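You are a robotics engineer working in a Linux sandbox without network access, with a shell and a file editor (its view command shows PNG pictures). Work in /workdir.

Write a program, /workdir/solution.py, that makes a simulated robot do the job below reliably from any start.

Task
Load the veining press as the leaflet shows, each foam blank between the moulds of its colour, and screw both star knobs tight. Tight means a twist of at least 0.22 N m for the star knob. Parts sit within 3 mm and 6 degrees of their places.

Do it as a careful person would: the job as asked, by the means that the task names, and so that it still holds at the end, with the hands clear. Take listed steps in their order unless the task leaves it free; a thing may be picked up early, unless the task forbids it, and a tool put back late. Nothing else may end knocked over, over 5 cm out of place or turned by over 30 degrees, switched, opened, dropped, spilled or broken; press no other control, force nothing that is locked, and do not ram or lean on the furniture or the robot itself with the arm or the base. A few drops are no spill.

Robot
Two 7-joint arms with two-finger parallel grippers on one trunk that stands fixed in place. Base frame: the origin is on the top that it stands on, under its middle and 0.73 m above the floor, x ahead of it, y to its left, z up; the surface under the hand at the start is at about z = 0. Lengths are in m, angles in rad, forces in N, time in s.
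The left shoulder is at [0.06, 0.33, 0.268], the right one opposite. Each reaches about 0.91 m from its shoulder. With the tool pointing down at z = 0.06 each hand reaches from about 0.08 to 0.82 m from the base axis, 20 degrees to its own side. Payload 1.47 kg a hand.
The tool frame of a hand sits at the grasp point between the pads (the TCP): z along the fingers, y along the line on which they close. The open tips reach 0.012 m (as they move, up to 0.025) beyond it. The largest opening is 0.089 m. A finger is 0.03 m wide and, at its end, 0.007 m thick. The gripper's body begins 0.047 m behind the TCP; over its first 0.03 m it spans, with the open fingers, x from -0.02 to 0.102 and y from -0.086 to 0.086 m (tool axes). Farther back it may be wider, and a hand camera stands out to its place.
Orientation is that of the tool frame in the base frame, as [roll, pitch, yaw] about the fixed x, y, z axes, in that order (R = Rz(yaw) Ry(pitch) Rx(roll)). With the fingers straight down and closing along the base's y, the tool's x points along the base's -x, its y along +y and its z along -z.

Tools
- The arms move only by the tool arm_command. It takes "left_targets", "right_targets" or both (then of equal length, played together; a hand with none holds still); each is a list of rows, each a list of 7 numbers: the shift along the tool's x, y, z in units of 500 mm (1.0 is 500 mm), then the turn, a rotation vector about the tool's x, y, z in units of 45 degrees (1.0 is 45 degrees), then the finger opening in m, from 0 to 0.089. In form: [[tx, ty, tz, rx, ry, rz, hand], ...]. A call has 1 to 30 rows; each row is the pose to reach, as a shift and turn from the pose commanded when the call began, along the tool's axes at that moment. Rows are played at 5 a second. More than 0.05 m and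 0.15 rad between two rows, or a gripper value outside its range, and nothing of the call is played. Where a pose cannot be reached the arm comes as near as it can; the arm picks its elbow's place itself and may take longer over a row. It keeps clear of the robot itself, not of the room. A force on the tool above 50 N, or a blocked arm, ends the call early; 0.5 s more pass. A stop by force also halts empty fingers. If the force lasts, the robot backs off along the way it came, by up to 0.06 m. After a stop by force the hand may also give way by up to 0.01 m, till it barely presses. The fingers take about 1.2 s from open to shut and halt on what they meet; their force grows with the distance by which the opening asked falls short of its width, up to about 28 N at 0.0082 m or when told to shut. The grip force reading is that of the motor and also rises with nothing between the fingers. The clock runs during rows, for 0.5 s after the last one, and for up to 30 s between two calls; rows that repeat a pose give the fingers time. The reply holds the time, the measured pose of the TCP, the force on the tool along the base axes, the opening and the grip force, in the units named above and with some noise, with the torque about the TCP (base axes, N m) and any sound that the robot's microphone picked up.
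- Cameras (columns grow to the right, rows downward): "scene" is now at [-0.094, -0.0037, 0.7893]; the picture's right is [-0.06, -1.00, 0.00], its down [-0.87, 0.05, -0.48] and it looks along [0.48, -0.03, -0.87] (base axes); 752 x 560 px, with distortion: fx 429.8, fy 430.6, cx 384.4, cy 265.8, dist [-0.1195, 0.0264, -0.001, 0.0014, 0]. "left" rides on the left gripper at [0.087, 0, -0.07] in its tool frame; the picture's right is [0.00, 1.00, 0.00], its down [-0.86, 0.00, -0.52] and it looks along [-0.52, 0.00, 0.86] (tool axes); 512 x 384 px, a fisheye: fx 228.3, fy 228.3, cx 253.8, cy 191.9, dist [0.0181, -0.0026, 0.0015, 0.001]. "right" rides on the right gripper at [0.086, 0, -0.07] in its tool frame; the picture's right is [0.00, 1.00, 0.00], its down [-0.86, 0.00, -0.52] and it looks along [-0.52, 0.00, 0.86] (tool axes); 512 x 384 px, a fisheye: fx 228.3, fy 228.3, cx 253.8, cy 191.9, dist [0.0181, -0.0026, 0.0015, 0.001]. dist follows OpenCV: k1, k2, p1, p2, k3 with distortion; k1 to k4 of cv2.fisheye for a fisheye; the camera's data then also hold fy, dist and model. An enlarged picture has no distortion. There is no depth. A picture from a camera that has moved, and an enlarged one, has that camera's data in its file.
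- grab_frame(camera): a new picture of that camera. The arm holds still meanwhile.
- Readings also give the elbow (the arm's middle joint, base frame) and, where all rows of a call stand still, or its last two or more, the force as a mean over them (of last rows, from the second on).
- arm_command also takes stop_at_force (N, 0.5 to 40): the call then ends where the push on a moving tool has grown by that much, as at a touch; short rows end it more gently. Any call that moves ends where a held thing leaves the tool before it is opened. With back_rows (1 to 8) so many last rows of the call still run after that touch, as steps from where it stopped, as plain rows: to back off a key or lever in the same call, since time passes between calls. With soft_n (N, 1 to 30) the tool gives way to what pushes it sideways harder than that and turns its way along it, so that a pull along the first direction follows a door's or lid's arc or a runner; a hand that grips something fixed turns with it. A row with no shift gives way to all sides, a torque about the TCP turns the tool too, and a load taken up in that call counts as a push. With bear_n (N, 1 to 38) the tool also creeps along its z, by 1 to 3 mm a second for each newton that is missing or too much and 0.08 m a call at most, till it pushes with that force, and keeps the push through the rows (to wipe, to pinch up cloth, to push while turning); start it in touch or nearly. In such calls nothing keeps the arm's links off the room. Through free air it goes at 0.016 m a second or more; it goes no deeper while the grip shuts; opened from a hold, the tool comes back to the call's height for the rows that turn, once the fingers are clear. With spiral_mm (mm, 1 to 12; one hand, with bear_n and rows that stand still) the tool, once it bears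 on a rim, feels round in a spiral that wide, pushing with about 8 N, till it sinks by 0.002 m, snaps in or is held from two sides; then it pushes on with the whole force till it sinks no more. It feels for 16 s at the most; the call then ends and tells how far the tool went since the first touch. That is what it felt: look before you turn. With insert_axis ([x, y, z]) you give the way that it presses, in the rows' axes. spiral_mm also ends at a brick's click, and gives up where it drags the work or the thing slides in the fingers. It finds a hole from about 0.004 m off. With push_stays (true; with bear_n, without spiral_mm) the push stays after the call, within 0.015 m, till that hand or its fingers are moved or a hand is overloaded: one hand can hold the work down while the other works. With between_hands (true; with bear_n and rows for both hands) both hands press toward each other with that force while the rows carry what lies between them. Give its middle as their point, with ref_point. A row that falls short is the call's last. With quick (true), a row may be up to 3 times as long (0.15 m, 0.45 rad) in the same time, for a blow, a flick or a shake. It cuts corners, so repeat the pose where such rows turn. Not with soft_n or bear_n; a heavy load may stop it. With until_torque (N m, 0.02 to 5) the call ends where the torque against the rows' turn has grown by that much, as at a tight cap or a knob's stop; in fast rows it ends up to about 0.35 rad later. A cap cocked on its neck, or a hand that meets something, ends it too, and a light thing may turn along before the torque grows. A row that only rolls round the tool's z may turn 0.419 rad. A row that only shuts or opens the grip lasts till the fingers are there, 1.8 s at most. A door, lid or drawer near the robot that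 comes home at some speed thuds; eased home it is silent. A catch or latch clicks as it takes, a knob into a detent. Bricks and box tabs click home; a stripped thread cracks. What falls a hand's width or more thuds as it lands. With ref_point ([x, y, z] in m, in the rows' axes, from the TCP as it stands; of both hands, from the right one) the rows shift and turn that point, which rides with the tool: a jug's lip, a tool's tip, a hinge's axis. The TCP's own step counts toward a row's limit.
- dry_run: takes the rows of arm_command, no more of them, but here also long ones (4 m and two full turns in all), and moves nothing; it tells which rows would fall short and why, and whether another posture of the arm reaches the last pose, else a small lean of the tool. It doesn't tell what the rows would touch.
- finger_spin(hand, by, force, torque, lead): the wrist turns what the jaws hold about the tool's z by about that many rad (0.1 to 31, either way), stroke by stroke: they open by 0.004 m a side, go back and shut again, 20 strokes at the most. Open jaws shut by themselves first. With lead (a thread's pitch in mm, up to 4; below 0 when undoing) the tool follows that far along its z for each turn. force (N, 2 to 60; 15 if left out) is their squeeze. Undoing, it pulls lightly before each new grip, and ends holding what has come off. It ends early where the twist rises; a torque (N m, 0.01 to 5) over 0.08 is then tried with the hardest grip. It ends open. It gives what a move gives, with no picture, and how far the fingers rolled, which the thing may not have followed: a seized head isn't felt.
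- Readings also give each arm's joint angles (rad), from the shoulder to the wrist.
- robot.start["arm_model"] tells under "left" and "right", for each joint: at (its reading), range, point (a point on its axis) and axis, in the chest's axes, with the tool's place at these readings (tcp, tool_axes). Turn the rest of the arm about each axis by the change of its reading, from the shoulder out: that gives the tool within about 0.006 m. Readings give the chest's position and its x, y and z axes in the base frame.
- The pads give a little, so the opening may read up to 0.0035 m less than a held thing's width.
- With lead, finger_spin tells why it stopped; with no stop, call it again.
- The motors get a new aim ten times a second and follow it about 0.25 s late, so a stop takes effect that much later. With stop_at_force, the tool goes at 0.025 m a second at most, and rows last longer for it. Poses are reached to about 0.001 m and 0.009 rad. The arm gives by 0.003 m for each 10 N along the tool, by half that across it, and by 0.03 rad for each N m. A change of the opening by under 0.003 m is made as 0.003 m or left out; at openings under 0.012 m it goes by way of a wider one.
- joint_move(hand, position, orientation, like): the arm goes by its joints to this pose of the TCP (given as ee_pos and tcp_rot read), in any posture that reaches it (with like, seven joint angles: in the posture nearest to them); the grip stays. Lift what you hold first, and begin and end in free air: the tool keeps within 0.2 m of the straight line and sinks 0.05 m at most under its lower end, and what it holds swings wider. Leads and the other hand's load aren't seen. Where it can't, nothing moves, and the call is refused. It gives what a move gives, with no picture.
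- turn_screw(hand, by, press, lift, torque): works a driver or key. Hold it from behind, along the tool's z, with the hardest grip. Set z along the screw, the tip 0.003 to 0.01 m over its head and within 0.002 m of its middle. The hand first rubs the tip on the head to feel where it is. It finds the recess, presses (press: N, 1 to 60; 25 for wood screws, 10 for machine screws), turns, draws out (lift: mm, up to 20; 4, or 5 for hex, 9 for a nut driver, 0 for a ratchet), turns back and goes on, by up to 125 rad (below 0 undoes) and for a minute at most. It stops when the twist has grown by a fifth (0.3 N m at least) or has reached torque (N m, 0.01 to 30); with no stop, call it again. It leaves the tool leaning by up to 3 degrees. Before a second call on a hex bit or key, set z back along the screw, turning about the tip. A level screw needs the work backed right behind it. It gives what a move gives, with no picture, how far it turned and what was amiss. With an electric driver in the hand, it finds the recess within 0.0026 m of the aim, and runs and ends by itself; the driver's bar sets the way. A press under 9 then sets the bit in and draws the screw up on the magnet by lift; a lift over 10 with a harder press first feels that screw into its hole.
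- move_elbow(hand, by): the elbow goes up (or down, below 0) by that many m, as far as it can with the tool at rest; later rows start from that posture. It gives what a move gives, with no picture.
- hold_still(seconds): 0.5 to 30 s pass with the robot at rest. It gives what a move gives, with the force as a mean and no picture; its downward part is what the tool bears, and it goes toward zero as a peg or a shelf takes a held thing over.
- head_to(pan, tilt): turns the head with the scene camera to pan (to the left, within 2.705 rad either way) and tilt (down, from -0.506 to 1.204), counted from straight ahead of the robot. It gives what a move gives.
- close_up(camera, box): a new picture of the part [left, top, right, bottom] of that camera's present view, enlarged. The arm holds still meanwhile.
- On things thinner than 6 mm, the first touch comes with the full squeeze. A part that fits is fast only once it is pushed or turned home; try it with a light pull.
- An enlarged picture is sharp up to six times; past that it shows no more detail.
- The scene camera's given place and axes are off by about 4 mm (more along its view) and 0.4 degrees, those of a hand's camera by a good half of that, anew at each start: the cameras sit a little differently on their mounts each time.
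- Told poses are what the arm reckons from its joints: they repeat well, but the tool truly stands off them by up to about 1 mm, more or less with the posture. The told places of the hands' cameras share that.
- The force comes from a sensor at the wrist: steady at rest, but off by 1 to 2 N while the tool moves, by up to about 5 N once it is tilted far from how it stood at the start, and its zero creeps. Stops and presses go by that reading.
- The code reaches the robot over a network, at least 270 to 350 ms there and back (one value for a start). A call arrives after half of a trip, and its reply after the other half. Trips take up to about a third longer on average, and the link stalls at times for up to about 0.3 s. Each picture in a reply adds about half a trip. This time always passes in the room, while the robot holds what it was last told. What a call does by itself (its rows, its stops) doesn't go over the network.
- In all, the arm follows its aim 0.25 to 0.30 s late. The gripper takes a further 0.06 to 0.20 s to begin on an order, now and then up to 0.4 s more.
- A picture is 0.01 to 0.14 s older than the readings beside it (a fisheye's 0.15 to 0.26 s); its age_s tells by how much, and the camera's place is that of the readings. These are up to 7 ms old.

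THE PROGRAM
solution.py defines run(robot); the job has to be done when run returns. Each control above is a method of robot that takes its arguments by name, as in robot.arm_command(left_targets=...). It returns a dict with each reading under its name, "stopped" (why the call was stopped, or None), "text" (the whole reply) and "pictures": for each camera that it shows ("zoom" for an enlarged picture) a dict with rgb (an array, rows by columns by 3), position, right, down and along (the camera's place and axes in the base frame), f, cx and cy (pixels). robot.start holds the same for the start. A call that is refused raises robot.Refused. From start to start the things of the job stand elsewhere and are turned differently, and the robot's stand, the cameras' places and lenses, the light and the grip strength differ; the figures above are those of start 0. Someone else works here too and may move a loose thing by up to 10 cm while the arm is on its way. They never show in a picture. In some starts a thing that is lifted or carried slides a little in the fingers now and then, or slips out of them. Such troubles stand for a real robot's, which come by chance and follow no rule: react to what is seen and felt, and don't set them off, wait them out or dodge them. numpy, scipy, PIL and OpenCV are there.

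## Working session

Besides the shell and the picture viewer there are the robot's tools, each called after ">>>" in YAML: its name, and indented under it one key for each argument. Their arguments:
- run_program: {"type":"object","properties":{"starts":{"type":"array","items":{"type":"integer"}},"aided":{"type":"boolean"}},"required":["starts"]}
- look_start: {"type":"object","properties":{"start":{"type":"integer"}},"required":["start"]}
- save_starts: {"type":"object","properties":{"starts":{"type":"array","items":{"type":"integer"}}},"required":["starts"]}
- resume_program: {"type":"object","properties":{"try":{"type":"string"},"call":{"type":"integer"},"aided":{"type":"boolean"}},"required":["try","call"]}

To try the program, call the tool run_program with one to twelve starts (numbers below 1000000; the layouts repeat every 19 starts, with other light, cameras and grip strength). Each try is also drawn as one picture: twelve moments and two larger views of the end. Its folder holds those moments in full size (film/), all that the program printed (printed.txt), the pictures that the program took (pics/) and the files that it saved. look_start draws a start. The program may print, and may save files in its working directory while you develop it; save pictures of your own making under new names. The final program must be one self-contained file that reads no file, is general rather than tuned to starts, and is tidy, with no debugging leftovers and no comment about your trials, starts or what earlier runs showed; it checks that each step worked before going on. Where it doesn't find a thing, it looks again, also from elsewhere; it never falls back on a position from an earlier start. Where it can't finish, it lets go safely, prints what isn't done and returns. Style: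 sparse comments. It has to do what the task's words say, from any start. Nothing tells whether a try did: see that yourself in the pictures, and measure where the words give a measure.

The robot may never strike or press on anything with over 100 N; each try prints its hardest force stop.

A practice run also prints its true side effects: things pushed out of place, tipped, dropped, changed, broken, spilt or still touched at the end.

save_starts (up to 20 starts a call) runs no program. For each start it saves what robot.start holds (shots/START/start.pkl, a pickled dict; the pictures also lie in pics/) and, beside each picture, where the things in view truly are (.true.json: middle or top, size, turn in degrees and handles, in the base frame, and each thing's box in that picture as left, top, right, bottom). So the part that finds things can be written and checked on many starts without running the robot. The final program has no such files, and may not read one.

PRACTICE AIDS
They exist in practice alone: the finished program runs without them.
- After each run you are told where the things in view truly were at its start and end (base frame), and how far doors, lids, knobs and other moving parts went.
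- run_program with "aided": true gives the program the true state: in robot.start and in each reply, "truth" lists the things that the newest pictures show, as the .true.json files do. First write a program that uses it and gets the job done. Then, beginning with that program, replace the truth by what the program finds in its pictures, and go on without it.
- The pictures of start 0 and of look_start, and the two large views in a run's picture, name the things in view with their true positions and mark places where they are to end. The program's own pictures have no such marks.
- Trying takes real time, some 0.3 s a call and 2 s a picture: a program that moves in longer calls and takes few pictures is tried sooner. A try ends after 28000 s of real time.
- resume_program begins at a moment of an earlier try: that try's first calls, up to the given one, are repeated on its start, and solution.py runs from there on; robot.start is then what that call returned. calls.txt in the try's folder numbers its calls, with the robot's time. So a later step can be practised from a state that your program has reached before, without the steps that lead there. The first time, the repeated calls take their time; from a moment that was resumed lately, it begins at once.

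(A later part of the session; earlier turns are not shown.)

```bash
cd /workdir && cat src/e_task.py
```

```text
# ---------------------------------------------------------------- grasps

HOVER = 0.112
STEEPEST = 1.1


class Grasp:
    """The tool's pose on a part, the part's width there, and what speaks against it."""

    def __init__(self, tips, R, width, cost):
        self.width, self.cost = width * MM, cost
        self.T = pose(np.array(tips) * MM, R) @ pose((0, 0, -tip_depth(self.width)))


def pinches(name):
    """Where a part can be pinched: yaw, place along x, width, cost, sideways shifts, heights of the tips."""
    if 'mould' in name:
        heights = (7.5, 11, 2.5) if 'lower' in name else (9, 12.5, 2.5)
        return [(k * 90, 0, 58 if k % 2 else 48, 0, (0, 9, -9), heights) for k in range(4)]
    if 'blank' in name:
        x, width = (-6.4, 29) if 'leaf' in name else (7.5, 33)
        return [(k * 180, x, width, 0, (0,), (-2.2,)) for k in range(2)]
    if name == 'bar':
        return [(k * 90, 0, 52, 0, (0, 15, -15, 30, -30, 45, -45, 70, -70, 98, -98), (2.5,)) for k in (1, 3)]
    if name == 'knob':
        return [(k * 30, 0, 39 if k % 2 else 34.5, 3 * (k % 2), (0, 5, -5), (7, 2.5)) for k in range(12)]
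    if name == 'sleeve':
        return [(k * 30, 0, 18, 0, (0, 3.5, -3.5, 7, -7), (14, 2.5)) for k in range(12)]
    return [(k * 30, 0, 24, 0, (0,), (-0.8, 1.0)) for k in range(12)]


@functools.cache
def grasps(shape):
    found, top = [], shape.size[2] / MM
    pitches = range(-165, 181, 15) if top > 15 else (0, 15, -15) if top > 10 else range(-90, 91, 15)
    for (yaw, x, width, cost, shifts, heights), pitch in itertools.product(pinches(shape.name), pitches):
        R = turn(2, math.radians(yaw))
        along, corner = math.cos(math.radians(pitch)), 16 * abs(math.sin(math.radians(pitch)))
        reach = 2 * (top < 10 and pitch != 0)
        if abs(along) < 0.3 or reach:
            levels = [top / 2]
        else:
            levels = [h + corner for h in heights] if along > 0 else [top - heights[-1] - corner]
        for shift, (rank, z) in itertools.product(shifts, enumerate(levels)):
            if z < top - 2 or len(levels) == 1 or rank == len(levels) - 1:
                axes = R @ DOWN @ turn(1, math.radians(pitch))
                found.append(Grasp(R @ (shift, 0, z) + (x, 0, 0) + reach * axes[:, 2], axes, width,
                                   cost + 7 * abs(shift) * MM / shape.radius + 1.2 * rank + reach))
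    # Off a bare floor, only the corners of the pads get hold of a blank.
    pitches = (12, -12, 25, -25, 40, -40) if 'blank' in shape.name else ()
    for (yaw, x, width, *_), pitch in itertools.product(pinches(shape.name), pitches):
        axes = turn(2, math.radians(yaw)) @ DOWN @ turn(1, math.radians(pitch))
        found.append(Grasp((x, 0, 0.4 + 2 * abs(axes[2, 0])) + 14 * np.sign(axes[2, 0]) * axes[:, 0], axes, width, 1))
    return found


def lean(T):
    return math.acos(min(1.0, -T[2, 2]))


def lean_cost(T):
    return 6 * lean(T)


def cramped(point):
    """How much too near a place is to the arms' feet."""
    return 0.6 * (max(0.0, 0.27 - norm(abs(point[:2]) - SHOULDER[:2])) + max(0.0, 0.22 - point[0]))


def variants(shape, T):
    """The poses in which a part looks the same."""
    period = shape.period or math.pi / 6
    return [T @ pose(R=turn(2, k * period)) for k in range(round(2 * math.pi / period))]


def nearest_variant(shape, T, like):
    yaw = yaw_of(inverse(T) @ like)
    return T @ pose(R=turn(2, yaw - wrap(yaw, shape.period) if shape.period else yaw))


Plan = namedtuple('Plan', 'cost arm thing grasp opening joints goal goals steepest')


class Handler:
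    """Takes parts up and lays them down."""

    def __init__(self, robot):
        self.rig = Rig(robot)
        self.failed, self.tried, self.source = [], [], None

    def surroundings(self, thing=None, floor=0.0):
        """The solids round a part: those that a hand may touch from above, and those to keep off."""
        solids = [TABLE] + self.rig.board.solids() + self.rig.obstacles(thing)
        level = max(BOARD_TOP, floor) + 0.0012
        return [s for s in solids if s.top < level], [s for s in solids if s.top >= level]

    def hand_gap(self, T, opening, solids):
        floors, walls = solids
        points = carry(T, hand_points(opening))
        if clearance(points, floors) < 0.0002:
            return 0.0
        studs = carry(inverse(T) @ self.rig.base.T, STUD_POINTS)
        return min(clearance(points, walls, 0.008), clearance(studs, BODY_SOLIDS) - 0.005)

    def rate(self, arm, T, openings, solids):
        """The cost of bringing the hand down to a pose, with the posture and the opening for it."""
        options = [(np.inf, None)]
        for rank, opening in enumerate(openings):
            gap = self.hand_gap(T, opening, solids)
            options += [(3 * (1 - gap / 0.008) ** 2 + 0.4 * rank ** 2, opening)] * int(gap > 0.0008)
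        cost, opening = min(options, key=first)
        if opening:
            joints, strained = arm.posture(T)
            if joints is not None:
                high = arm.posture(shifted(T, (HOVER + 0.04 - T[2, 3]) * UP), joints)[0]
                if high is not None and abs(high - joints).max() < 0.9:
                    return cost + strained + 0.3 * strain(high) + lean_cost(T), joints, opening
        return np.inf, None, None

    def landing(self, arm, hold, width, goals, steepest, solids, known):
        """The cheapest of the goals for a part that is held so, and its cost."""
        best = np.inf, None
        for goal in goals:
            T = goal @ hold
            key = arm.name, width, T.round(3).tobytes()
            if lean(T) < steepest and abs(T[2, 1]) < 0.3 and lean_cost(T) < best[0]:
                if key not in known:
                    known[key] = self.rate(arm, T, [width + 0.006], solids)[0]
                best = min(best, (known[key], goal), key=first)
        return best

    def covered(self, thing):
        higher = [t for t in self.rig.loose if t.middle[2] > thing.middle[2] + 0.003]
        return clearance(thing.points, [s for t in higher for s in t.shadows()]) < -0.002

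    def plan(self, thing, goals, arms, steepest):
        """The best way for one of the arms to take a thing and to lay it in one of the goal poses."""
        if self.covered(thing):
            return None
        solids, there = self.surroundings(thing, thing.points[:, 2].min()), self.surroundings(thing)
        best, known, options = None, {}, []
        ups = np.array([goal[2, :3] for goal in goals])
        spares = MM * np.array([9, 5] if thing.shape.size[2] < 0.006 else [14, 9, 5])
        for arm, grasp in itertools.product(arms, grasps(thing.shape)):
            T, least = thing.T @ grasp.T, math.acos(min(1.0, (-ups @ grasp.T[:3, 2]).max()))
            if lean(T) < STEEPEST and abs(T[2, 1]) < 0.7 and least < steepest:
                cost = grasp.cost + 4 * max(0.0, arm.side * (T[1, 3] - self.rig.base.T[1, 3]) + 0.05)
                cost += 2 * self.failed.count((arm, grasp)) + 6 * abs(T[2, 1])
                cost += 0.4 * norm(spin_of(T[:3, :3] @ arm.aim[:3, :3].T))
                options.append((cost + lean_cost(T) + 6 * least, cost, arm, grasp, T))
        for bound, cost, arm, grasp, T in sorted(options, key=first):
            if best and bound >= best.cost:
                break
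            more, joints, opening = self.rate(arm, T, grasp.width + spares, solids)
            if cost + more < (best.cost if best else np.inf):
                last, goal = self.landing(arm, grasp.T, grasp.width, goals, steepest, there, known)
                if cost + more + last < (best.cost if best else np.inf):
                    best = Plan(cost + more + last, arm, thing, grasp, opening, joints, goal, goals, steepest)
        return best

    def above(self, arm, T, height=HOVER):
        """The pose over T at which the hand and its load are that high."""
        points = hand_points(arm.opening)
        if arm.held:
            points = np.concatenate([points, carry(arm.held.T, arm.held.shape.corners)])
        return shifted(T, (height - carry(T, points)[:, 2].min()) * UP)

    def rise(self, arm):
        T = self.above(arm, arm.aim)
        if T[2, 3] > arm.aim[2, 3] + 0.002:
            arm.move(T, step=0.016)

    def approach(self, plan):
        """Brings the open hand over the thing and looks closely; returns the plan as it stands after that."""
        rig, arm, thing = self.rig, plan.arm, plan.thing
        rig.park(arm.other)
        for _ in range(3):
            self.failed.append((arm, plan.grasp))
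            arm.travel(self.above(arm, thing.T @ plan.grasp.T), plan.joints)
            self.failed.pop()
            arm.grip(plan.opening)
            if not rig.inspect(arm, thing):
                raise Trouble(f'the {thing.shape.name} is not where it was')
            plan = self.plan(thing, plan.goals, [arm], plan.steepest)
            if not plan:
                raise Trouble(f'the {thing.shape.name} cannot be taken as planned')
            T = thing.T @ plan.grasp.T
            if norm(spin_of(T[:3, :3] @ arm.aim[:3, :3].T)) < 0.35 and norm((T - arm.aim)[:2, 3]) < 0.03:
                break
        else:
            arm.travel(self.above(arm, T), plan.joints)
        arm.grip(plan.opening)
        return plan

    def feel_floor(self, arm, T, width):
        """Touches the floor near the pose T, and leaves the tips room to sink as they shut to the width."""
        free = arm.reading('wrist_force')[2]
        arm.move(shifted(T, -0.004 * UP), guard=3, gently=0.009)
        sink = tip_depth(width) - tip_depth(arm.width) + GIVE * max(0.0, arm.reading('wrist_force')[2] - free)
        if sink > 0.0007:
            arm.move(shifted(arm.aim, (sink - 0.0004) * UP))

    def pick(self, plan):
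        plan = self.approach(plan)
        rig, arm, thing, width = self.rig, plan.arm, plan.thing, plan.grasp.width
        name, T = thing.shape.name, thing.T @ plan.grasp.T
        self.failed.append((arm, plan.grasp))
        entry = shifted(T, 0.025 * (UP - T[:3, 1] * T[2, 1]))
        arm.move(self.above(arm, entry, HOVER - 0.015))
        blocked = abs(T[2, 1]) > 0.04 and arm.move(entry, guard=5)
        hand = carry(T, hand_points(width))
        scant = 'blank' in name and hand[:, 2].min() > thing.middle[2] - 0.0015
        low = clearance(hand, self.surroundings(thing, thing.points[:, 2].min())[0]) < 0.0015
        if (low or scant) and not blocked:
            self.feel_floor(arm, T, width)
        elif not blocked:
            arm.move(T, guard=5, gently=0.004)
        if arm.tool[2, 3] > T[2, 3] + 0.0035:
            raise Trouble(f'the fingers met something over the {name}')
        arm.grip(width - (0.0045 if 'blank' in name else 0.012), 0.003 if low or scant else WIDEST)
        if abs(arm.width - width) > (0.006 if name == 'knob' else 0.003) or arm.reading('finger_force') < 3:
            arm.grip(plan.opening)
            raise Trouble(f'the fingers missed the {name}')
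        rig.loose.remove(thing)
        rig.reconsider(thing.shape)
        self.source = thing.T
        arm.held, arm.held_width = Thing(thing.shape, inverse(arm.tool) @ thing.T), arm.width
        self.rise(arm)
        self.failed.pop()
        return plan

    def measure_hold(self, arm):
        """Measures how the part lies in the fingers."""
        held, tool = arm.held, arm.tool
        shape, before = held.shape, tool @ held.T
        if shape.radius > 0.1:
            shots = [arm.look(carry(before, (0, y * MM, 0.012)), 0.045) for y in STUDS]
        else:
            shots = [arm.look(carry(before, shape.middle), shape.radius + 0.01)]
        arm.check_hold()
        axes, best = tool[:3, :3], (0, None)
        slides = itertools.product((0, -0.005, 0.005), (0, 0.004, 0.008), (0, -0.2, 0.2))
        for x, z, pitch in sorted(slides, key=np.count_nonzero):
            guess = tool @ pose((x, 0, z + 0.02), turn(1, pitch)) @ pose((0, 0, -0.02)) @ held.T
            T, found, share = refine(shots, shape, guess, [0.004, 0.0015, 0.004, 0.01, 0.12, 0.03], 3 * MM, axes=axes)
            best = max(best, (found * (share > 0.1), T), key=first)
            if best[0] > 0.85:
                break
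        found, T = best
        if found < 0.72:
            raise Trouble(f'the {shape.name} does not show in the fingers')
        tilt = np.cross(T[:3, 2], before[:3, 2])
        if norm(tilt) < 0.04 and shape.radius < 0.1:
            guess = lying(shape, carry(T, shape.middle), spin(tilt) @ T[:3, :3])
            T = refine(shots, shape, guess, [0.004, 0.0015, 0.002, 0.002, 0.004, 0.03], 1.5 * MM, axes=axes)[0]
        held.T = inverse(tool) @ T
        return found

    def release(self, arm):
        thing, arm.held = Thing(arm.held.shape, arm.tool @ arm.held.T), None
        self.rig.last_seen[thing.shape.name] = thing.middle
        arm.grip(arm.held_width + 0.007)
        self.rise(arm)
        return thing

    def spots(self, shape, near, but=None):
        """A few free and level places for a part, near a point."""
        rig, solids, options = self.rig, self.rig.obstacles(but), []
        long = shape.radius > 0.1
        radius, spine = (0.03, np.outer(np.arange(-4, 5) * 0.026, (0, 1, 0))) if long else (shape.radius, np.zeros((1, 3)))
        for x, y in itertools.product(np.arange(0.15, rig.board.T[0, 3] + 0.14, 0.02), np.arange(-0.42, 0.45, 0.02)):
            point = np.array([x, y + rig.board.T[1, 3], 0.008])
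            gap = clearance(point + spine, solids, 0.1 + radius) - radius
            rim = lift(circle(radius, n=4), 0)
            grounds = {rig.ground(point + p) for p in np.concatenate([spine[0] + rim, spine[-1] + rim])}
            if gap > 0.012 and len(grounds) == 1:
                options.append((gap - 0.08 * norm(point - near) - cramped(point), point * (1, 1, 0) + grounds.pop() * UP))
        chosen = []
        for _, point in sorted(options, key=lambda option: -option[0]):
            if len(chosen) < 5 and all(norm(point - other) > 0.08 for other in chosen):
                chosen.append(point)
        return chosen

    def resting(self, thing, but=None):
        """Lists of poses for a part at free places: first upright, then otherwise, at last as it now leans."""
        shape = thing.shape
        yaws = np.arange(0, 2 * math.pi, math.pi if shape.radius > 0.1 else math.pi / 6)
        spots = self.spots(shape, thing.middle, but)

        def rank(R):
            return round(abs(R[2, 2]) if shape.flip else R[2, 2])

        groups = [list(turns) for _, turns in itertools.groupby(shape.rests, rank)]
        for turns in groups + [[turn(2, -yaw_of(thing.T)) @ thing.T[:3, :3]]] if spots else ():
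            yield [lying(shape, spot + (standing(shape, R) + 0.003) * UP, turn(2, yaw) @ R)
                   for R in turns for spot in spots for yaw in yaws]

    def lay_down(self, arm, goal):
        T = goal @ inverse(arm.held.T)
        arm.travel(self.above(arm, T), arm.posture(T)[0])
        with suppress(Trouble):
            self.measure_hold(arm)
< truncated lines 304-419 >
.../ (2 * math.pi)
YIELDING, SPIRAL = dict(bear_n=5, soft_n=1), dict(bear_n=8, spiral_mm=3)
PATIENCE = 1500  # s for one step
TWIST = 0.37  # N m, well over the 0.22 asked for


class Seat:
    """A place in the press: its pose on the base, and the height at which a part enters it."""

    def __init__(self, name, y, z, mouth, on=None):
        self.name, self.shape, self.on = name, SHAPES[name], on
        self.T, self.mouth = pose((0, y * MM, z * MM)), mouth * MM
        self.on_stud = self.mouth >= STUD_TOP - MM


def leaflet():
    lower = {kind: Seat(f'lower {kind} mould', y, 12, 17) for kind, y in POCKETS.items()}
    return [*lower.values(),
            *(Seat(f'{kind} blank', y, 23, 30, lower[kind]) for kind, y in POCKETS.items()),
            *(Seat(f'upper {kind} mould', y, 25, 30, lower[kind]) for kind, y in POCKETS.items()),
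            *(Seat('sleeve', y, 12, 79) for y in STUDS), Seat('bar', 0, 44, 79),
            *(Seat('washer', y, 56, 79) for y in STUDS), *(Seat('knob', y, 69, 79) for y in STUDS)]


class Job(Handler):
    def __init__(self, robot):
        super().__init__(robot)
        self.seats, self.tight = leaflet(), []

    def seat_pose(self, seat):
        """Where the part is to lie, in the base's frame."""
        if seat.on:
            return self.rig.seated[seat.on].T @ inverse(seat.on.T) @ seat.T
        return seat.T

    def aim_at(self, arm, seat):
        """The tool pose that puts the held part on its seat."""
        goal = nearest_variant(seat.shape, self.rig.base.T @ self.seat_pose(seat), arm.tool @ arm.held.T)
        return goal @ inverse(arm.held.T)

    def measure_mould(self, seat, shots):
        """Measures the lower mould that a blank or an upper mould goes into."""
        rig, mould = self.rig, self.rig.seated[seat.on]
        T, found, share = refine(shots, mould.shape, rig.base.T @ mould.T, [0.002, 0.002, 3e-4, 0.002, 0.002, 0.03],
                                 2 * MM, rig.base.solids())
        if found > 0.75 and share > 0.5:
            mould.T = level(inverse(rig.base.T) @ T)

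    def slide_down(self, arm, seat, T):
        """Takes a part down its stud to the tool pose T; it may catch where the thread ends."""
        end = T[2, 3] - (0.004 if seat.name == 'knob' else 0.001)
        arm.move(shifted(T, (end - T[2, 3]) * UP), guard=5, gently=0.006)
        if seat.T[2, 3] < THREAD_END and arm.tool[2, 3] > end + 0.008:
            arm.bear(bear_n=8, spiral_mm=1.5)
            arm.move(shifted(arm.aim, min(0.0, end - arm.aim[2, 3]) * UP), guard=5, gently=0.006)

    def insert(self, arm, seat, goal):
        """Lowers the held part on to its seat and lets go."""
        rig = self.rig
        aside = np.array([math.copysign(0.085, arm.aim[0, 3] - goal[0, 3]) * (seat.name == 'bar'), 0, 0])
        T = goal @ inverse(arm.held.T)
        arm.travel(shifted(self.above(arm, T), aside), arm.posture(T)[0])
        depth = seat.mouth - seat.T[2, 3]
        for attempt in range(6):
            self.measure_hold(arm)
            mouth = carry(rig.base.T, seat.T[:3, 3] * (1, 1, 0) + seat.mouth * UP)
            shots = rig.measure_base(arm, mouth - 0.02 * UP * seat.on_stud if seat.name != 'bar' else None)
            if seat.on:
                self.measure_mould(seat, shots[1:])
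            T = self.aim_at(arm, seat)
            arm.move(shifted(T, (arm.aim[2, 3] - T[2, 3]) * UP))
            if attempt == 0 and not seat.on_stud:
                arm.move(shifted(T, (depth + 0.018) * UP), guard=6)
                continue
            if 'blank' in seat.name:
                arm.move(self.above(arm, T, mouth[2] + 0.0012), guard=4, gently=0.004)
                break
            entered = depth - 0.0045 if seat.on_stud else 0.002
            arm.move(shifted(T, (depth - 0.006 if seat.on_stud else -0.0015) * UP), guard=4, gently=0.011)
            for way in [YIELDING] * 2 * seat.on_stud + [SPIRAL] * (attempt >= 2 + seat.on_stud):
                if arm.tool[2, 3] - T[2, 3] > entered:
                    arm.bear(**way)
                    T = shifted(arm.aim, (T[2, 3] - arm.aim[2, 3]) * UP)
            if arm.tool[2, 3] - T[2, 3] < entered:
                if seat.on_stud:
                    self.slide_down(arm, seat, T)
                break
            arm.move(shifted(arm.aim, (T[2, 3] + depth + 0.022 - arm.aim[2, 3]) * UP))
            if seat.name == 'bar':
                arm.move(shifted(arm.aim, aside))
        else:
            raise Trouble(f'the {seat.name} does not go in')
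        self.release(arm)

    def view_seat(self, arm, seat):
        """The pose, on the base, of the part on a seat; None where none shows there."""
        rig, shape = self.rig, seat.shape
        known = rig.seated.get(seat)
        expected = rig.seated[seat] = known or Thing(shape, self.seat_pose(seat))
        try:
            middle = carry(rig.base.T, expected.middle)
            shot = rig.measure_base(arm, middle if shape.radius < 0.1 else None, shape.radius + 0.015)[-1]
        finally:
            del rig.seated[seat]
            others = rig.blockers()
            rig.seated.update({seat: known} if known else {})
        want = rig.base.T @ expected.T
        if seat.on:
            others = [s for s in others if s.top > want[2, 3] + 0.012]
        if 'blank' in seat.name:
            cavity = CAVITIES[seat.name.split()[0]]
            others.append(Mouth(carry(want, np.concatenate([lift(cavity, 6.5), lift(cavity, 7.5)]) * MM)))
            if not veins(shot, carry(want, lift(0.5 * cavity, 0) * MM)) < 0.04:
                return None
        guesses = [want]
        if seat.name == 'knob':
            guesses = [want @ pose((0, 0, z), turn(2, k * math.pi / 18)) for k in range(6) for z in (0, -0.004, 0.004)]
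        T, found, share = max((refine([shot], shape, G, [0.003, 0.003, 0.004, 0.05, 0.05, 0.1], 3 * MM, others)
                               for G in guesses), key=lambda r: r[1])
        if found > 0.65 and share > 0.3 and colour_miss(shot, shape, T) < 0.3:
            return inverse(rig.base.T) @ T

    def check_seat(self, arm, seat, views=(None, 1.6, -2.6)):
        """Looks whether the seat holds its part as it should, and enters it in the list if so."""
        rig, want = self.rig, self.seat_pose(seat)
        for turned in views:
            if turned is not None:
                rig.view_from(arm, carry(rig.base.T, want[:3, 3]), 0.17, turned)
            T = self.view_seat(arm, seat)
            if T is not None:
                error = inverse(want) @ T
                straight = error[2, 2] > 0.996 and (abs(yaw_of(error)) < 0.08 or seat.shape.period < 1.1)
                if straight and norm(error[:2, 3]) < 0.0025 and abs(error[2, 3]) < 0.003:
                    rig.seated[seat] = Thing(seat.shape, level(T))
                    return True
        return False

    def landed(self, seat, place, views):
        """Whether a missing part lies on its seat; lying amiss there, it may hide the base."""
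        try:
            return self.check_seat(self.rig.nearer_arm(place), seat, views)
        except Moved:
            self.rig.relocate_base()
            return False

    def find(self, seat):
        """Accounts for a missing part, which may lie on this seat or under another part."""
        rig = self.rig
        place = carry(rig.base.T, seat.T[:3, 3])
        if norm((rig.last_seen.get(seat.name, place + 1) - place)[:2]) < 0.03 and self.landed(seat, place, (0,)):
            return
        rig.recover(seat.name)
        there = [t for t in rig.loose if t.shape is seat.shape and norm(t.T[:3, 3] - place) < 0.006]
        if there or rig.missing(seat.name) > 0:
            rig.loose = [t for t in rig.loose if t not in there]
            if self.landed(seat, place, (0, 1.6)):
                return
            rig.loose += there
        if rig.missing(seat.name) > 0:
            lids = [t for t in rig.loose if t.shape.radius > 1.3 * seat.shape.radius and t.middle[2] > 0.017]
            if not any(self.shift(t) for t in sorted(lids, key=lambda t: -t.shape.radius)):
                rig.reconsider(seat.shape)
                raise Trouble(f'the {seat.name} is nowhere to be seen')

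    def fill(self, seat):
        """Takes one step toward having the part on its seat."""
        rig = self.rig
        things = [t for t in rig.loose if t.shape is seat.shape]
        if not things or (rig.missing(seat.name) > 0 and seat.name in rig.last_seen):
            return self.find(seat)
        drop = 0.015 if 'blank' in seat.name else 0.005 if seat.name == 'washer' else 0.002
        goals = variants(seat.shape, shifted(rig.base.T @ self.seat_pose(seat), drop * UP))
        plans = [self.plan(t, goals, rig.arms.values(), 0.55) for t in things]
        if not any(plans):
            return self.free(things[0], goals)
        plan = self.pick(min(filter(None, plans), key=lambda p: p.cost))
        self.insert(plan.arm, seat, plan.goal)
        if not self.check_seat(plan.arm, seat):
            raise Trouble(f'the {seat.name} does not sit right')
        del rig.last_seen[seat.name]
        self.tried = []

    def measure_knob(self, arm, seat):
        knob, T = self.rig.seated[seat], self.view_seat(arm, seat)
        if T is None:
            raise Trouble('a knob does not show on its stud')
        knob.T = nearest_variant(knob.shape, level(T), knob.T)

    def reach_knob(self, arm, seat):
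        """Brings the open fingers round a knob, with the wrist turned back for a stroke."""
        rig, knob = self.rig, self.rig.seated[seat]
        rig.park(arm.other)
        holds = [Grasp((0, 0, 7), turn(2, k * STAR) @ DOWN, 34.5, 0).T for k in range(6)]
        postures = [arm.posture(rig.base.T @ knob.T @ hold, centred=True) for hold in holds]
        (joints, cost), hold = min(zip(postures, holds), key=lambda option: option[0][1])
        if joints is None:
            raise Trouble('a knob is out of reach')
        hold = hold @ pose(R=turn(2, -STROKE / 2))
        arm.travel(self.above(arm, rig.base.T @ knob.T @ hold), joints - np.eye(7)[6] * arm.side * STROKE / 2)
        arm.grip(0.05)
        self.measure_knob(arm, seat)
        T = rig.base.T @ knob.T @ hold
        arm.move(self.above(arm, T, HOVER - 0.005))
        if arm.move(T, guard=5):
            raise Trouble('the fingers met something over a knob')

    def run_down(self, arm, knob):
        """Turns a knob stroke by stroke; returns whether it came to a stop."""
        strokes = (knob.T[2, 3] - KNOB_DOWN) / SINK
        for stroke in range(round(strokes) + 3):
            if abs(arm.width - 0.034) > 0.004:
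                raise Trouble('the fingers missed a knob')
            start = arm.aim
            stopped = arm.roll(STROKE, 0.4 if stroke < strokes - 2 else 0.2, 0.0012, until_torque=0.12)
            turned = wrap(yaw_of(inverse(start) @ arm.aim) - STROKE / 2) + STROKE / 2
            sunk = min(SINK * turned / STROKE, max(0.0, knob.T[2, 3] - KNOB_DOWN))
            knob.T = knob.T @ pose(-sunk * UP, turn(2, -turned))
            back = round(turned / STAR) * STAR
            if back > 0:
                arm.roll(-back, 0.4, sunk - (start[2, 3] - arm.aim[2, 3]), [0.05], [0.05, 0.0])
            if stopped:
                return True
        return False

    def tighten(self, arm, idle):
        """Turns on in small steps; returns whether the twist that tells a tight knob was felt."""
        for step in range(26):
            arm.roll(0.045, 0.4, after=[0.0] * 2)
            if step >= 8 and arm.reading('moment')[2] - idle < 0.1:
                break
            if arm.reading('moment')[2] - idle > TWIST:
                arm.play([arm.row(arm.aim)] * 3, arm.aim)
                if arm.reading('moment')[2] - idle > 0.9 * TWIST:
                    return True
        return False

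    def screw(self, seat):
        """Screws a knob down and tight, and sees that it then sits on its washer."""
        arm, knob = self.rig.arms['left'], self.rig.seated[seat]
        self.reach_knob(arm, seat)
        idle = arm.reading('moment')[2]
        arm.grip(0.0)
        tight = self.run_down(arm, knob) and self.tighten(arm, idle)
        arm.grip(0.05)
        self.rise(arm)
        self.measure_knob(arm, seat)
        if tight and knob.T[2, 3] > KNOB_DOWN + 0.0018:
            raise Trouble('a knob has stuck short of its washer')
        if tight:
            self.tight.append(seat)

    def regroup(self, doubt_base=False):
        """Gets both hands empty and clear after a step has failed."""
        rig = self.rig
        for arm in rig.arms.values():
            arm.aim = arm.tool
            if not arm.held and arm.reading('finger_force') > 2:
                arm.grip(arm.width + 0.012)
            self.rise(arm)
            if arm.held:
                self.put_aside(arm)
        if doubt_base and rig.surveyed:
            rig.relocate_base()

    def persist(self, what, step, done, tries=20):
        """Repeats a step until it is done, within so many tries and a limit of time."""
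        troubled = doubt_base = False
        deadline = self.rig.state['time_s'] + PATIENCE
        for attempt in range(1, tries + 1):
            try:
                if troubled:
                    self.regroup(doubt_base)
                    troubled = doubt_base = False
                if not done():
                    step()
                if done():
                    return
            except (Trouble, ValueError) as trouble:
                print(f'{what}: {trouble}')
                troubled, doubt_base = True, doubt_base or isinstance(trouble, Moved) or attempt % 5 == 0
            if self.rig.state['time_s'] > deadline:
                break
        raise Trouble(what)

    def work(self):
        rig = self.rig
        self.persist('finding the press', rig.survey, lambda: rig.surveyed, 4)
        for seat in self.seats:
            self.persist(f'placing the {seat.name}', lambda: self.fill(seat), lambda: seat in rig.seated)
        for seat in (self.seats[-2], self.seats[-1], self.seats[-2]):
            count = self.tight.count(seat)
            self.persist('screwing a knob', lambda: self.screw(seat), lambda: self.tight.count(seat) > count, 10)

    def finish(self):
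        """Leaves the hands empty and clear, and tells what is not done."""
        for _ in range(3):
            with suppress(Trouble):
                self.regroup()
        for arm in self.rig.arms.values():
            with suppress(Trouble):
                self.rig.park(arm)
        left = [f'placing the {seat.name}' for seat in self.seats if seat not in self.rig.seated]
        left += ['tightening a knob' for seat in self.seats[-2:] if seat not in self.tight]
        print('Not done: ' + ', '.join(left) if left else 'The press is loaded and both knobs are tight.')


def run(robot):
    job = Job(robot)
    try:
        job.work()
    except Exception as trouble:
        print('Gave up', trouble)
    job.finish()
```

```bash
cd /workdir && sed -n 296,422p src/e_task.py
```

```text
            yield [lying(shape, spot + (standing(shape, R) + 0.003) * UP, turn(2, yaw) @ R)
                   for R in turns for spot in spots for yaw in yaws]

    def lay_down(self, arm, goal):
        T = goal @ inverse(arm.held.T)
        arm.travel(self.above(arm, T), arm.posture(T)[0])
        with suppress(Trouble):
            self.measure_hold(arm)
        if not arm.held:
            raise Trouble('a part slipped out')
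        T = goal @ inverse(arm.held.T)
        arm.move(self.above(arm, T, HOVER - 0.015))
        arm.move(self.above(arm, T, carry(goal, arm.held.shape.corners)[:, 2].min() - 0.007), guard=4, gently=0.01)
        thing = self.release(arm)
        self.rig.enter(Thing(thing.shape, shifted(thing.T, (goal[2, 3] - 0.003 - thing.T[2, 3]) * UP)))

    def put_aside(self, arm):
        """Lays down what the hand holds, at a free place or else where it came from."""
        for goals in self.resting(Thing(arm.held.shape, arm.tool @ arm.held.T)):
            goal = self.landing(arm, inverse(arm.held.T), arm.held_width, goals, STEEPEST, self.surroundings(), {})[1]
            if goal is not None:
                with suppress(Trouble):
                    self.lay_down(arm, goal)
            if not arm.held:
                return
        self.lay_down(arm, shifted(self.source, 0.003 * UP))

    def shift(self, thing):
        """Moves a part to a free place, as near to upright as one grasp allows; returns whether it could."""
        for goals in self.resting(thing, thing):
            plan = self.plan(thing, goals, self.rig.arms.values(), STEEPEST)
            if plan:
                plan = self.pick(plan)
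                self.lay_down(plan.arm, plan.goal)
                return True
        return False

    def slides(self, thing):
        """The level shifts that take a part into more open room, best first."""
        rig, points = self.rig, thing.points + 0.0015 * UP
        solids = [s for s in rig.obstacles(thing) + rig.board.solids() if s.top > points[:, 2].min()]
        around, options = rig.obstacles(thing), []

        def merit(by):
            gaps = clearances((points + by) * (1, 1, 0), around, 0.04)
            return 0.5 * gaps.min() + gaps.mean() - cramped(thing.middle + by) - 0.03 * norm(by)

        least, now = min(clearance(points, solids) - MM, 2 * MM), merit(np.zeros(3))
        for way in lift(circle(0.01, n=16), 0):
            for by in np.outer(range(1, 14), way):
                if clearance(points + by, solids) < least:
                    break
                if len({rig.ground(p + by) for p in points[::8]} | {rig.ground(thing.middle)}) == 1:
                    options.append((now - merit(by), by))
        return [by for loss, by in sorted(options, key=first) if loss < -0.002]

    def plan_drag(self, thing):
        """An arm, its pose with the shut fingertips on a part, and a shift; None where there is none."""
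        top = np.append(thing.middle[:2], thing.points[:, 2].max() + MM)
        solids, hands = self.surroundings(thing, top[2] - 0.002), []
        for arm, k, pitch in itertools.product(self.rig.arms.values(), range(12), (0, 0.45, -0.45)):
            R = turn(2, k * math.pi / 6) @ DOWN @ turn(1, pitch)
            T = pose(top, R) @ pose((0.016 * np.sign(R[2, 0].round(3)), 0, -tip_depth(0)))
            cost, joints, _ = self.rate(arm, T, [MM], solids)
            hands += [(cost, arm, T, joints)] * int(cost < np.inf)
        for by, (_, arm, T, joints) in itertools.product(self.slides(thing)[:30], sorted(hands, key=first)[:16]):
            if all(self.hand_gap(shifted(T, share * by), MM, solids) > 0.0008 for share in np.linspace(1, 0.1, 10)):
                last = arm.posture(shifted(T, by), joints)[0]
                if last is not None and abs(last - joints).max() < 0.9:
                    return arm, T, joints, by

    def drag(self, thing):
        """Slides a part into the open under the fingertips; returns whether it could."""
        rig, plan = self.rig, not self.covered(thing) and self.plan_drag(thing)
        if plan:
            rig.view_from(plan[0], thing.middle, 0.15)
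            if not rig.inspect(plan[0], thing):
                raise Trouble(f'the {thing.shape.name} is not where it was')
            plan = self.plan_drag(thing)
        if not plan:
            return False
        arm, T, joints, by = plan
        rig.park(arm.other)
        arm.travel(self.above(arm, T), joints)
        arm.grip(0.0)
        depth = min(T[2, 3] + 0.004 - thing.middle[2], 0.004 + 0.03 * (abs(thing.T[2, 2]) < 0.99))
        arm.move(shifted(T, -depth * UP), guard=3, gently=depth + 0.004)
        if arm.tool[2, 3] > T[2, 3] + 0.004:
            raise Trouble(f'the fingers met something over the {thing.shape.name}')
        start = arm.aim
        rows = [arm.row(shifted(start, max(0.0, share) * by)) for share in np.linspace(-0.1, 1, 28)]
        arm.play(rows, shifted(start, by), bear_n=4)
        thing.T = shifted(thing.T, 0.95 * (arm.tool - start)[:3, 3] * (1, 1, 0))
        self.rise(arm)
        arm.grip(0.05)
        rig.inspect(arm, thing)
        return True

    def hinders(self, neighbour, thing, goals):
        self.rig.loose.remove(neighbour)
        plan = self.plan(thing, goals, self.rig.arms.values(), STEEPEST)
        self.rig.loose.append(neighbour)
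        return plan is not None

    def free(self, thing, goals):
        """Makes a part easier to take: moves it or, if it is hemmed in, a neighbour."""
        gaps = {t: clearance(thing.points, t.shadows(), 0.06) for t in self.rig.loose if t is not thing}
        near = sorted((t for t in gaps if gaps[t] < 0.06), key=gaps.get)
        ways = [(self.shift, t) for t in [thing] + [t for t in near if self.hinders(t, thing, goals)]]
        ways += [(way, t) for t in [thing] + near for way in (self.shift, self.drag) if (way, t) not in ways]
        for way, t in sorted(ways, key=lambda option: self.tried.count((option[0], option[1].shape)) // 2):
            self.tried.append((way, t.shape))
            if way(t):
                return
            self.tried.pop()
        self.rig.forget(thing)
        raise Trouble(f'the {thing.shape.name} cannot be taken')


# ---------------------------------------------------------------- the job

KNOB_DOWN = 0.061
STAR, STROKE = math.pi / 3, 4 * math.pi / 3
SINK = 1.25 * MM * STROKE / (2 * math.pi)
YIELDING, SPIRAL = dict(bear_n=5, soft_n=1), dict(bear_n=8, spiral_mm=3)
PATIENCE = 1500  # s for one step
TWIST = 0.37  # N m, well over the 0.22 asked for
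```

```bash
cd /workdir && cat src/d_rig.py
```

```text
# ---------------------------------------------------------------- what is where

PARTS = ['lower leaf mould', 'lower petal mould', 'upper leaf mould', 'upper petal mould', 'bar', 'knob', 'washer',
         'leaf blank', 'petal blank', 'sleeve']
BOARD_TOP, STUD_TOP, THREAD_END = 0.006, 0.079, 0.055
STUD_POINTS = MM * np.array([(0, y, z) for y in STUDS for z in range(35, 80, 4)])
TABLE = Solid(box_points((-1, 1), (-1, 1), (-0.1, 0), 2))


def level(T):
    return pose(T[:3, 3], turn(2, yaw_of(T)))


def on_board(T):
    return pose((*T[:2, 3], BOARD_TOP), turn(2, yaw_of(T)))


def righted(shape, T):
    """The same pose, the right way up where the part has no top, and with a level y axis as far as it can."""
    if shape.flip and T[2, 2] < -0.01:
        T = lying(shape, carry(T, shape.middle), T[:3, :3] @ turn(0, math.pi))
    if not shape.period and T[2, 2] < 0.995:
        T = T @ pose(R=turn(2, math.atan2(T[2, 1], T[2, 0])))
    return T


class Rig:
    """The robot and what it knows of the table."""

    def __init__(self, robot):
        self.robot, self.state = robot, dict(robot.start)
        self.casts = {name: np.zeros(2) for name in ('scene', 'left', 'right')}
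        self.scene_correction = np.eye(4)
        self.arms = {name: Arm(self, name) for name in ('left', 'right')}
        self.board = self.base = None
        self.loose, self.phantoms, self.seated, self.last_seen = [], [], {}, {}
        self.surveyed = False

    def call(self, name, **arguments):
        try:
            reply = getattr(self.robot, name)(**arguments)
        except self.robot.Refused as refusal:
            raise Declined(f'{name} was refused: {refusal}')
        self.state.update(reply)
        return reply

    def close_up(self, camera, lens, uv, half):
        size = np.array(lens['rgb'].shape[1::-1])
        half = half * min(1, (size / 2 / half).min())
        uv = np.clip(uv, half, size - half)
        box = np.concatenate([uv - half, uv + half]).round().astype(int).tolist()
        return self.call('close_up', camera=camera, box=box)['pictures']['zoom']

    def scene(self, point, radius):
        lens = self.robot.start['pictures']['scene']
        view = Shot(lens)
        ray = (view.project(np.asarray(point)) - view.centre) / view.f
        uv = view.centre + view.f * ray * (1 + lens['dist'][0] * min(ray @ ray, 1))
        half = radius / view.pixel(np.asarray(point)) * np.array([1, view.size[1] / view.size[0]])
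        return Shot(self.close_up('scene', lens, uv, half), self.scene_correction, self.casts['scene'])

    @property
    def walls(self):
        """The room that the arms may use; a narrow one until the board is found."""
        x, y = self.board.T[:2, 3] if self.board else (0.32, 0.1)
        return np.array([-1, y - 0.595, 0]), np.array([x + 0.36, 1.2, 2])

    @property
    def zone(self):
        x, y = self.board.T[:2, 3]
        return np.array([0.06, y - 0.58]), np.array([x + 0.3, y + 0.56])

    @property
    def holders(self):
        return Thing(HOLDERS, self.board.T)

    def in_press(self):
        return [Thing(t.shape, self.base.T @ t.T) for t in self.seated.values()]

    def things(self):
        return ([self.base] if self.base else []) + self.in_press() + self.loose

    def obstacles(self, but=None):
        return [s for t in self.things() + [self.holders] if t is not but for s in t.shadows()] if self.board else []

    def blockers(self, but=None):
        return [s for t in self.things() if t is not but for s in t.solids()]

    def floors(self, point, margin=0.0, but=None):
        """The heights of the tops under a point, or within a margin of it."""
        solids = self.board.solids() + self.holders.solids()[:STANDS] + self.blockers(but)
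        return [0.0] + [s.top for s in solids if (s.planes @ (*point[:2], s.top - MM, 1)).max() < margin]

    def ground(self, point):
        return BOARD_TOP * (abs(carry(inverse(self.board.T), point)[:2]) < self.board.shape.size[:2] / 2).all()

    def nearer_arm(self, point):
        return self.arms['left' if point[1] > self.board.T[1, 3] - 0.05 else 'right']

    def park(self, arm):
        y = self.board.T[1, 3] if self.board else 0.1
        place = np.array([0.37, y - arm.side * 0.42, 0.3])
        if norm(arm.tool[:3, 3] - place) > 0.03:
            arm.travel(downward(place, math.pi - arm.side * 0.3))
        arm.parked = arm.joints

    def view_from(self, arm, point, height, turned=None):
        """Brings the hand's camera over a point; with turned, from that much farther round."""
        self.park(arm.other)
        poses = [downward((*point[:2], height), k * math.pi / 6) @ pose((0.03 - 0.3 * height, 0, 0)) for k in range(12)]
        like = turn(2, turned or 0) @ arm.tool[:3, :3]
        costs = [arm.posture(T)[1] + (3 if turned else 0.3) * norm(spin_of(T[:3, :3] @ like.T)) for T in poses]
        arm.travel(poses[int(np.argmin(costs))])

    def missing(self, name):
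        held = [arm.held for arm in self.arms.values() if arm.held]
        return SHAPES[name].count - sum(t.shape.name == name for t in self.loose + held + list(self.seated.values()))

    def enter(self, thing):
        """Enters a missing part in the list, unless it is known that it cannot lie there."""
        shape, middle = thing.shape, thing.middle
        foot = middle - (standing(shape, thing.T[:3, :3]) - 0.004) * UP
        sunk = clearance(foot[None], self.base.solids()[:1]) < -MM
        taken = any(norm(t.middle - middle) < 0.014 and abs(t.middle - middle)[2] < 0.011
                    and not t.shape.radius > 0.1 > shape.radius for t in self.things())
        ruled_out = any(t.shape is shape and norm(t.middle - middle) < 0.02 for t in self.phantoms)
        if self.missing(shape.name) > 0 and not (sunk or taken or ruled_out):
            self.loose.append(Thing(shape, righted(shape, thing.T)))

    def forget(self, thing):
        self.loose.remove(thing)
        self.last_seen[thing.shape.name] = thing.middle

    def reconsider(self, shape):
        """Allows again for the places where a part was looked for in vain."""
        self.phantoms = [t for t in self.phantoms if t.shape is not shape]

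    def gather(self, shots, names=PARTS):
        """Adds the missing parts that lie in the open in these pictures."""
        for name in names:
            if self.missing(name) > 0:
                taken = self.blockers() + self.holders.solids()[-1:]
                found = [(*f, shot) for shot in shots for f in detect(shot, SHAPES[name], self.zone, taken)]
                for merit, thing, shot in sorted(found, key=lambda f: -f[0]):
                    self.settle(shot, thing, merit)
                    self.enter(thing)

    def scrutinize(self, shot, shape, seed, but=None):
        """The best pose of a part near a place, however it may have fallen, and its merit."""
        low, middle, high = (shot.ground(shot.project(seed), z) for z in (0.01, 0.04, 0.08))
        tops = [top for point in (low, middle) for top in self.floors(point, 0.004, but) if top < 0.07]
        if shape.period < 4 and norm(carry(self.base.T, STUD_POINTS) - high).min() < shape.radius + 0.01:
            tops += [BOARD_TOP + THREAD_END, BOARD_TOP + STUD_TOP]
        floors = [0.004]
        for top in sorted(tops):
            floors += [top] * int(top > floors[-1] + 0.009)
        return examine(shot, shape, seed, floors, self.blockers(but), True)

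    def comb(self, shots, name):
        """Searches these pictures for a missing part that may have fallen over, or on to something."""
        self.gather(shots, [name])
        shape, leaflet = SHAPES[name], self.holders.solids()[-1]
        for shot in shots:
            places = seeds(shot, shape, self.zone, self.blockers(), 0.009, 0.4)
            places = (p for p in places if not leaflet.hides(shot.eye, p[None])[0])
            for seed in itertools.islice(places, 3 if shape.radius > 0.024 else 8):
                if self.missing(name) <= 0:
                    return
                merit, T = self.scrutinize(shot, shape, seed)
                if merit > 0.8:
                    self.enter(Thing(shape, T))

    def find_board(self):
        shape = SHAPES['board']
        for radius in (0.62, 0.8, 0.55):
            shot = self.scene((0.35, 0, 0), radius)
            guesses = [pose((0.35, 0, 0), turn(2, a)) for a in np.arange(-8, 9) * 0.04]
            fits = [refine([shot], shape, T, [0.05, 0.05, 1e-4, 1e-4, 1e-4, 0.1], 0.016)
                    for _, T in search(shot, shape, guesses, 0.22)]
            T, found, _ = max(fits, key=lambda f: f[1])
            if found > 0.4:
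                self.board = Thing(shape, level(T))
                self.casts['scene'] = self.casts['scene'] + colour_cast(shot, shape, T)
                return
        raise Trouble('the board is not in sight')

    def overview(self):
        """Pictures of the whole table from the head, with the arms out of the way."""
        for arm in self.arms.values():
            self.park(arm)
        if not self.board:
            self.find_board()
        return [self.scene(carry(self.board.T, (-0.055, y, 0)), 0.27) for y in (0, 0.31, -0.33)]

    def match_press(self, shot, near, span, most):
        """Poses of the loaded base that suit a picture, within a span and an angle of a pose, with their merits."""
        press = assembly(self.seated.values())
        turned = [near @ pose(R=turn(2, a)) for a in np.arange(-most, most, 0.035)]
        fits = [refine([shot], press, T, [0.006, 0.006, 0.002, 0.005, 0.005, 0.05], 6 * MM)
                for _, T in search(shot, press, turned, span)]
        return [(found * share, T) for T, found, share in fits]

    def find_base(self, shot):
        """Finds the base, with all that it holds, in a picture from the head."""
        last, best = self.base.T if self.base else self.board.T @ pose((-0.04, 0, BOARD_TOP)), (0, None)
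        step, n = (0.04, 3) if self.seated else (0.08, 2)
        for by in sorted(step * box_points((-n, n), (-n, n), (0, 0), 1), key=norm):
            if self.seated:
                best = max(best, *self.match_press(shot, shifted(last, by), 0.026, 0.9), key=first)
            else:
                best = max(best, examine(shot, SHAPES['base'], last[:3, 3] + by + 0.034 * UP, [BOARD_TOP]), key=first)
            if best[0] > 0.8:
                break
        if best[0] < 0.55:
            raise Moved('the press base is not in sight')
        self.base = Thing(SHAPES['base'], on_board(best[1]))

    def relocate_base(self):
        """Follows the base where it has moved; it is left where it was as long as something hides it."""
        known = self.base
        with suppress(Moved):
            self.find_base(self.overview()[0])
        if norm(self.base.points - known.points).max() < 0.005:
            self.base = known

    def hunt(self, names, thorough=False):
        """Looks for missing parts with the hands' cameras, place by place, until all are found."""
        places = [(x, y) for x in (-0.11, 0.06) for y in (0.34, -0.36, 0.11, -0.13)]
        lost = [name for name in names if self.missing(name) > 0]
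        side = 1 if lost and ('mould' in lost[0] or 'blank' in lost[0]) else -1
        for x, y in sorted(places, key=lambda p: (p[1] * side < 0, abs(p[1]) < 0.2)):
            if not any(self.missing(name) > 0 for name in names):
                return
            point = carry(self.board.T, (x, y, 0))
            arm = self.nearer_arm(point)
            try:
                self.view_from(arm, point, 0.22)
            except Trouble:
                continue
            shots = [arm.look(point, 0.17)]
            self.gather(shots, names)
            for name in names * thorough:
                self.comb(shots, name)

    def calibrate(self, arm):
        """Finds how the hand's camera truly sits, from views of the base."""
        shape, views = SHAPES['base'], []
        self.park(arm.other)
        for x, y, z, yaw in ((-0.07, 0.02, 0.2, 3.14), (0.0, -0.03, 0.135, 1.7), (-0.035, 0.0, 0.135, 3.14),
                             (0.0, 0.03, 0.135, 4.6), (0.02, 0.0, 0.16, 5.8)):
            try:
                arm.travel(downward(carry(self.base.T, (x, y * arm.side, z)), yaw * arm.side))
            except Trouble:
                continue
            shot = arm.look(self.base.middle - 0.02 * UP, 0.135)
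            merit, T = track(shot, self.base, 0.025)
            if not merit:
                raise Trouble('the press base has moved')
            self.base.T = on_board(T)
            self.casts[arm.name] = self.casts[arm.name] + 0.6 * colour_cast(shot, shape, T)
            trace = Trace(shot, shape, T, 0.7 * MM)
            gaps, strength = trace.match(T, 1.0)
            views.append((arm.tool, trace, trace.uv + trace.normals * gaps[:, None], np.sqrt(trace.weight * strength)))
        if len(views) < 3:
            raise Trouble('too few views of the press base')

        def mounted(x):
            return arm.mount @ pose(x[:3], spin(x[3:6])) @ inverse(arm.mount)

        def errors(x):
            base, out = self.base.T @ pose((*x[6:8], 0), turn(2, x[8])), [x[:3] / 0.003, x[3:6] / 0.003]
            for tool, trace, seen, weight in views:
                trace.shot.camera = tool @ mounted(x) @ inverse(tool) @ trace.shot.told
                out.append(((trace.shot.project(carry(base, trace.points)) - seen) * trace.normals).sum(1) * weight)
            return np.concatenate(out)

        fit = least_squares(errors, np.zeros(9), loss='soft_l1', x_scale=MM)
        if np.percentile(abs(fit.fun), 90) > 2 or norm(fit.x[:3]) > 0.012:
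            raise Trouble('the views of the press base disagree')
        arm.correction = mounted(fit.x)
        self.base.T = self.base.T @ pose((*fit.x[6:8], 0), turn(2, fit.x[8]))
        return fit

    def survey(self):
        self.board = self.base = None
        self.loose, self.scene_correction = [], np.eye(4)
        shots = self.overview()
        self.find_base(shots[0])
        self.gather(shots)
        seen = self.base.T.copy()
        for name in ('right', 'left'):
            self.calibrate(self.arms[name])
        shift = self.base.T[:3, 3] - seen[:3, 3]
        if norm(shift) < 0.02:
            self.scene_correction = pose(shift)
            for thing in self.loose + [self.board]:
                thing.T = shifted(thing.T, shift)
        self.hunt(PARTS)
        self.surveyed = True

    def recover(self, name):
        """Searches for a part: where it was last, then from the head, then from the hands."""
        if name in self.last_seen:
            point = self.last_seen.pop(name) * (1, 1, 0)
            arm = self.nearer_arm(point)
            with suppress(Trouble):
                self.view_from(arm, point, 0.18)
                self.comb([arm.look(point, 0.13)], name)
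        if self.missing(name) > 0:
            self.comb(self.overview(), name)
        self.hunt([name], True)

    def settle(self, shot, thing, merit):
        """Sets a part flat on what lies under it, where the picture bears that out."""
        sunk = max(self.ground(p) - p[2] for p in thing.points[::4])
        if 0 < sunk < 0.005:
            thing.T = shifted(thing.T, shot.ground(shot.project(thing.middle), thing.middle[2] + sunk) - thing.middle)
        shape, middle, R = thing.shape, thing.middle, thing.T[:3, :3]
        k = abs(R[2]).argmax()
        tilt = np.cross(R[:, k] * np.sign(R[2, k]), UP)
        if norm(tilt) > (0.2 if shape.radius < 0.1 else 0.015):
            return
        R = spin(tilt * (1 + norm(tilt) ** 2 / 6)) @ R
        height, others = standing(shape, R), self.blockers(thing)
        for floor in sorted(set(self.floors(middle, 0.012, thing)), reverse=True):
            place, off = shot.ground(shot.project(middle), floor + height), abs(middle[2] - height - floor)
            under = max(top for top in self.floors(place, but=thing) if top < floor + 0.012)
            if off < 0.012 and abs(under - floor) < MM:
                T, found, _ = refine([shot], shape, lying(shape, place, R), [0.003, 0.003, 1e-4, 1e-4, 1e-4, 0.05],
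                                     1.5 * MM, others)
                if found > min(merit - 0.04, 0.8 if off < 0.0045 else 0.93):
                    thing.T = T
                    return

    def inspect(self, arm, target):
        """Measures a part and its neighbours from close by; returns whether it is still there."""
        shape = target.shape
        wide = arm.look(target.middle, max(0.115, shape.radius + 0.03))
        gone = []
        for thing in self.loose:
            near = norm(thing.middle - target.middle) < 0.07 + shape.radius + thing.shape.radius
            if near and Trace(wide, thing.shape, thing.T, MM, self.blockers(thing)).share > 0.7:
                merit, T = track(wide, thing, others=self.blockers(thing))
                if merit:
                    thing.T = righted(thing.shape, T)
                    self.settle(wide, thing, merit)
                elif thing is not target:
                    gone.append(thing)
        self.loose = [t for t in self.loose if t not in gone]
        self.gather([wide])
        self.loose += [t for t in gone if self.missing(t.shape.name) > 0]
        close = wide if shape.radius > 0.1 else arm.look(target.middle, shape.radius + 0.014)
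        merit, T = track(close, target, 0.008, self.blockers(target))
        if merit < 0.9:
            merit, T = max((merit, T), self.scrutinize(close, shape, target.middle, target), key=first)
        if merit < 0.7:
            self.forget(target)
            self.gather([wide], [shape.name])
            self.phantoms.append(target)
            return False
        target.T = righted(shape, T)
        self.settle(close, target, merit)
        return True

    def measure_base(self, arm, point=None, radius=0.055):
        """Measures the base past what lies on it and what the hand holds; returns the pictures."""
        shots = [arm.look(self.base.middle - 0.02 * UP, 0.135)]
        if point is not None:
            shots.append(arm.look(point, radius))
        for shot in shots if arm.held else ():
            shot.blockers += Thing(arm.held.shape, arm.tool @ arm.held.T).solids()
        shape, known = self.base.shape, self.base.T

        def fit(T):
            others = [s for t in self.seated.values() for s in Thing(t.shape, T @ t.T).solids()]
            others += [s for t in self.loose for s in t.solids()]
            T, found, share = refine(shots, shape, T, [0.004, 0.004, 0.001, 0.002, 0.002, 0.04], 3 * MM, others, evenly=True)
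            return found * (share > 0.12) - 0.05 * (norm((T - known)[:3, 3]) > 0.002), level(T)

        best = fit(known)
        if best[0] < 0.8:
            best = max([best] + [fit(on_board(shifted(known, p))) for p in lift(circle(0.004, n=6), 0)], key=first)
        if best[0] < 0.72:
            best = max([best] + [fit(T) for _, T in self.match_press(shots[0], known, 0.03, 0.25)], key=first)
        if best[0] < 0.72:
            best = max([best] + [fit(best[1] @ pose((0, y, 0))) for y in np.linspace(-0.028, 0.028, 15)], key=first)
        if best[0] < 0.55:
            raise Moved('the press base is not where it was')
        self.base.T = best[1]
        return shots
```

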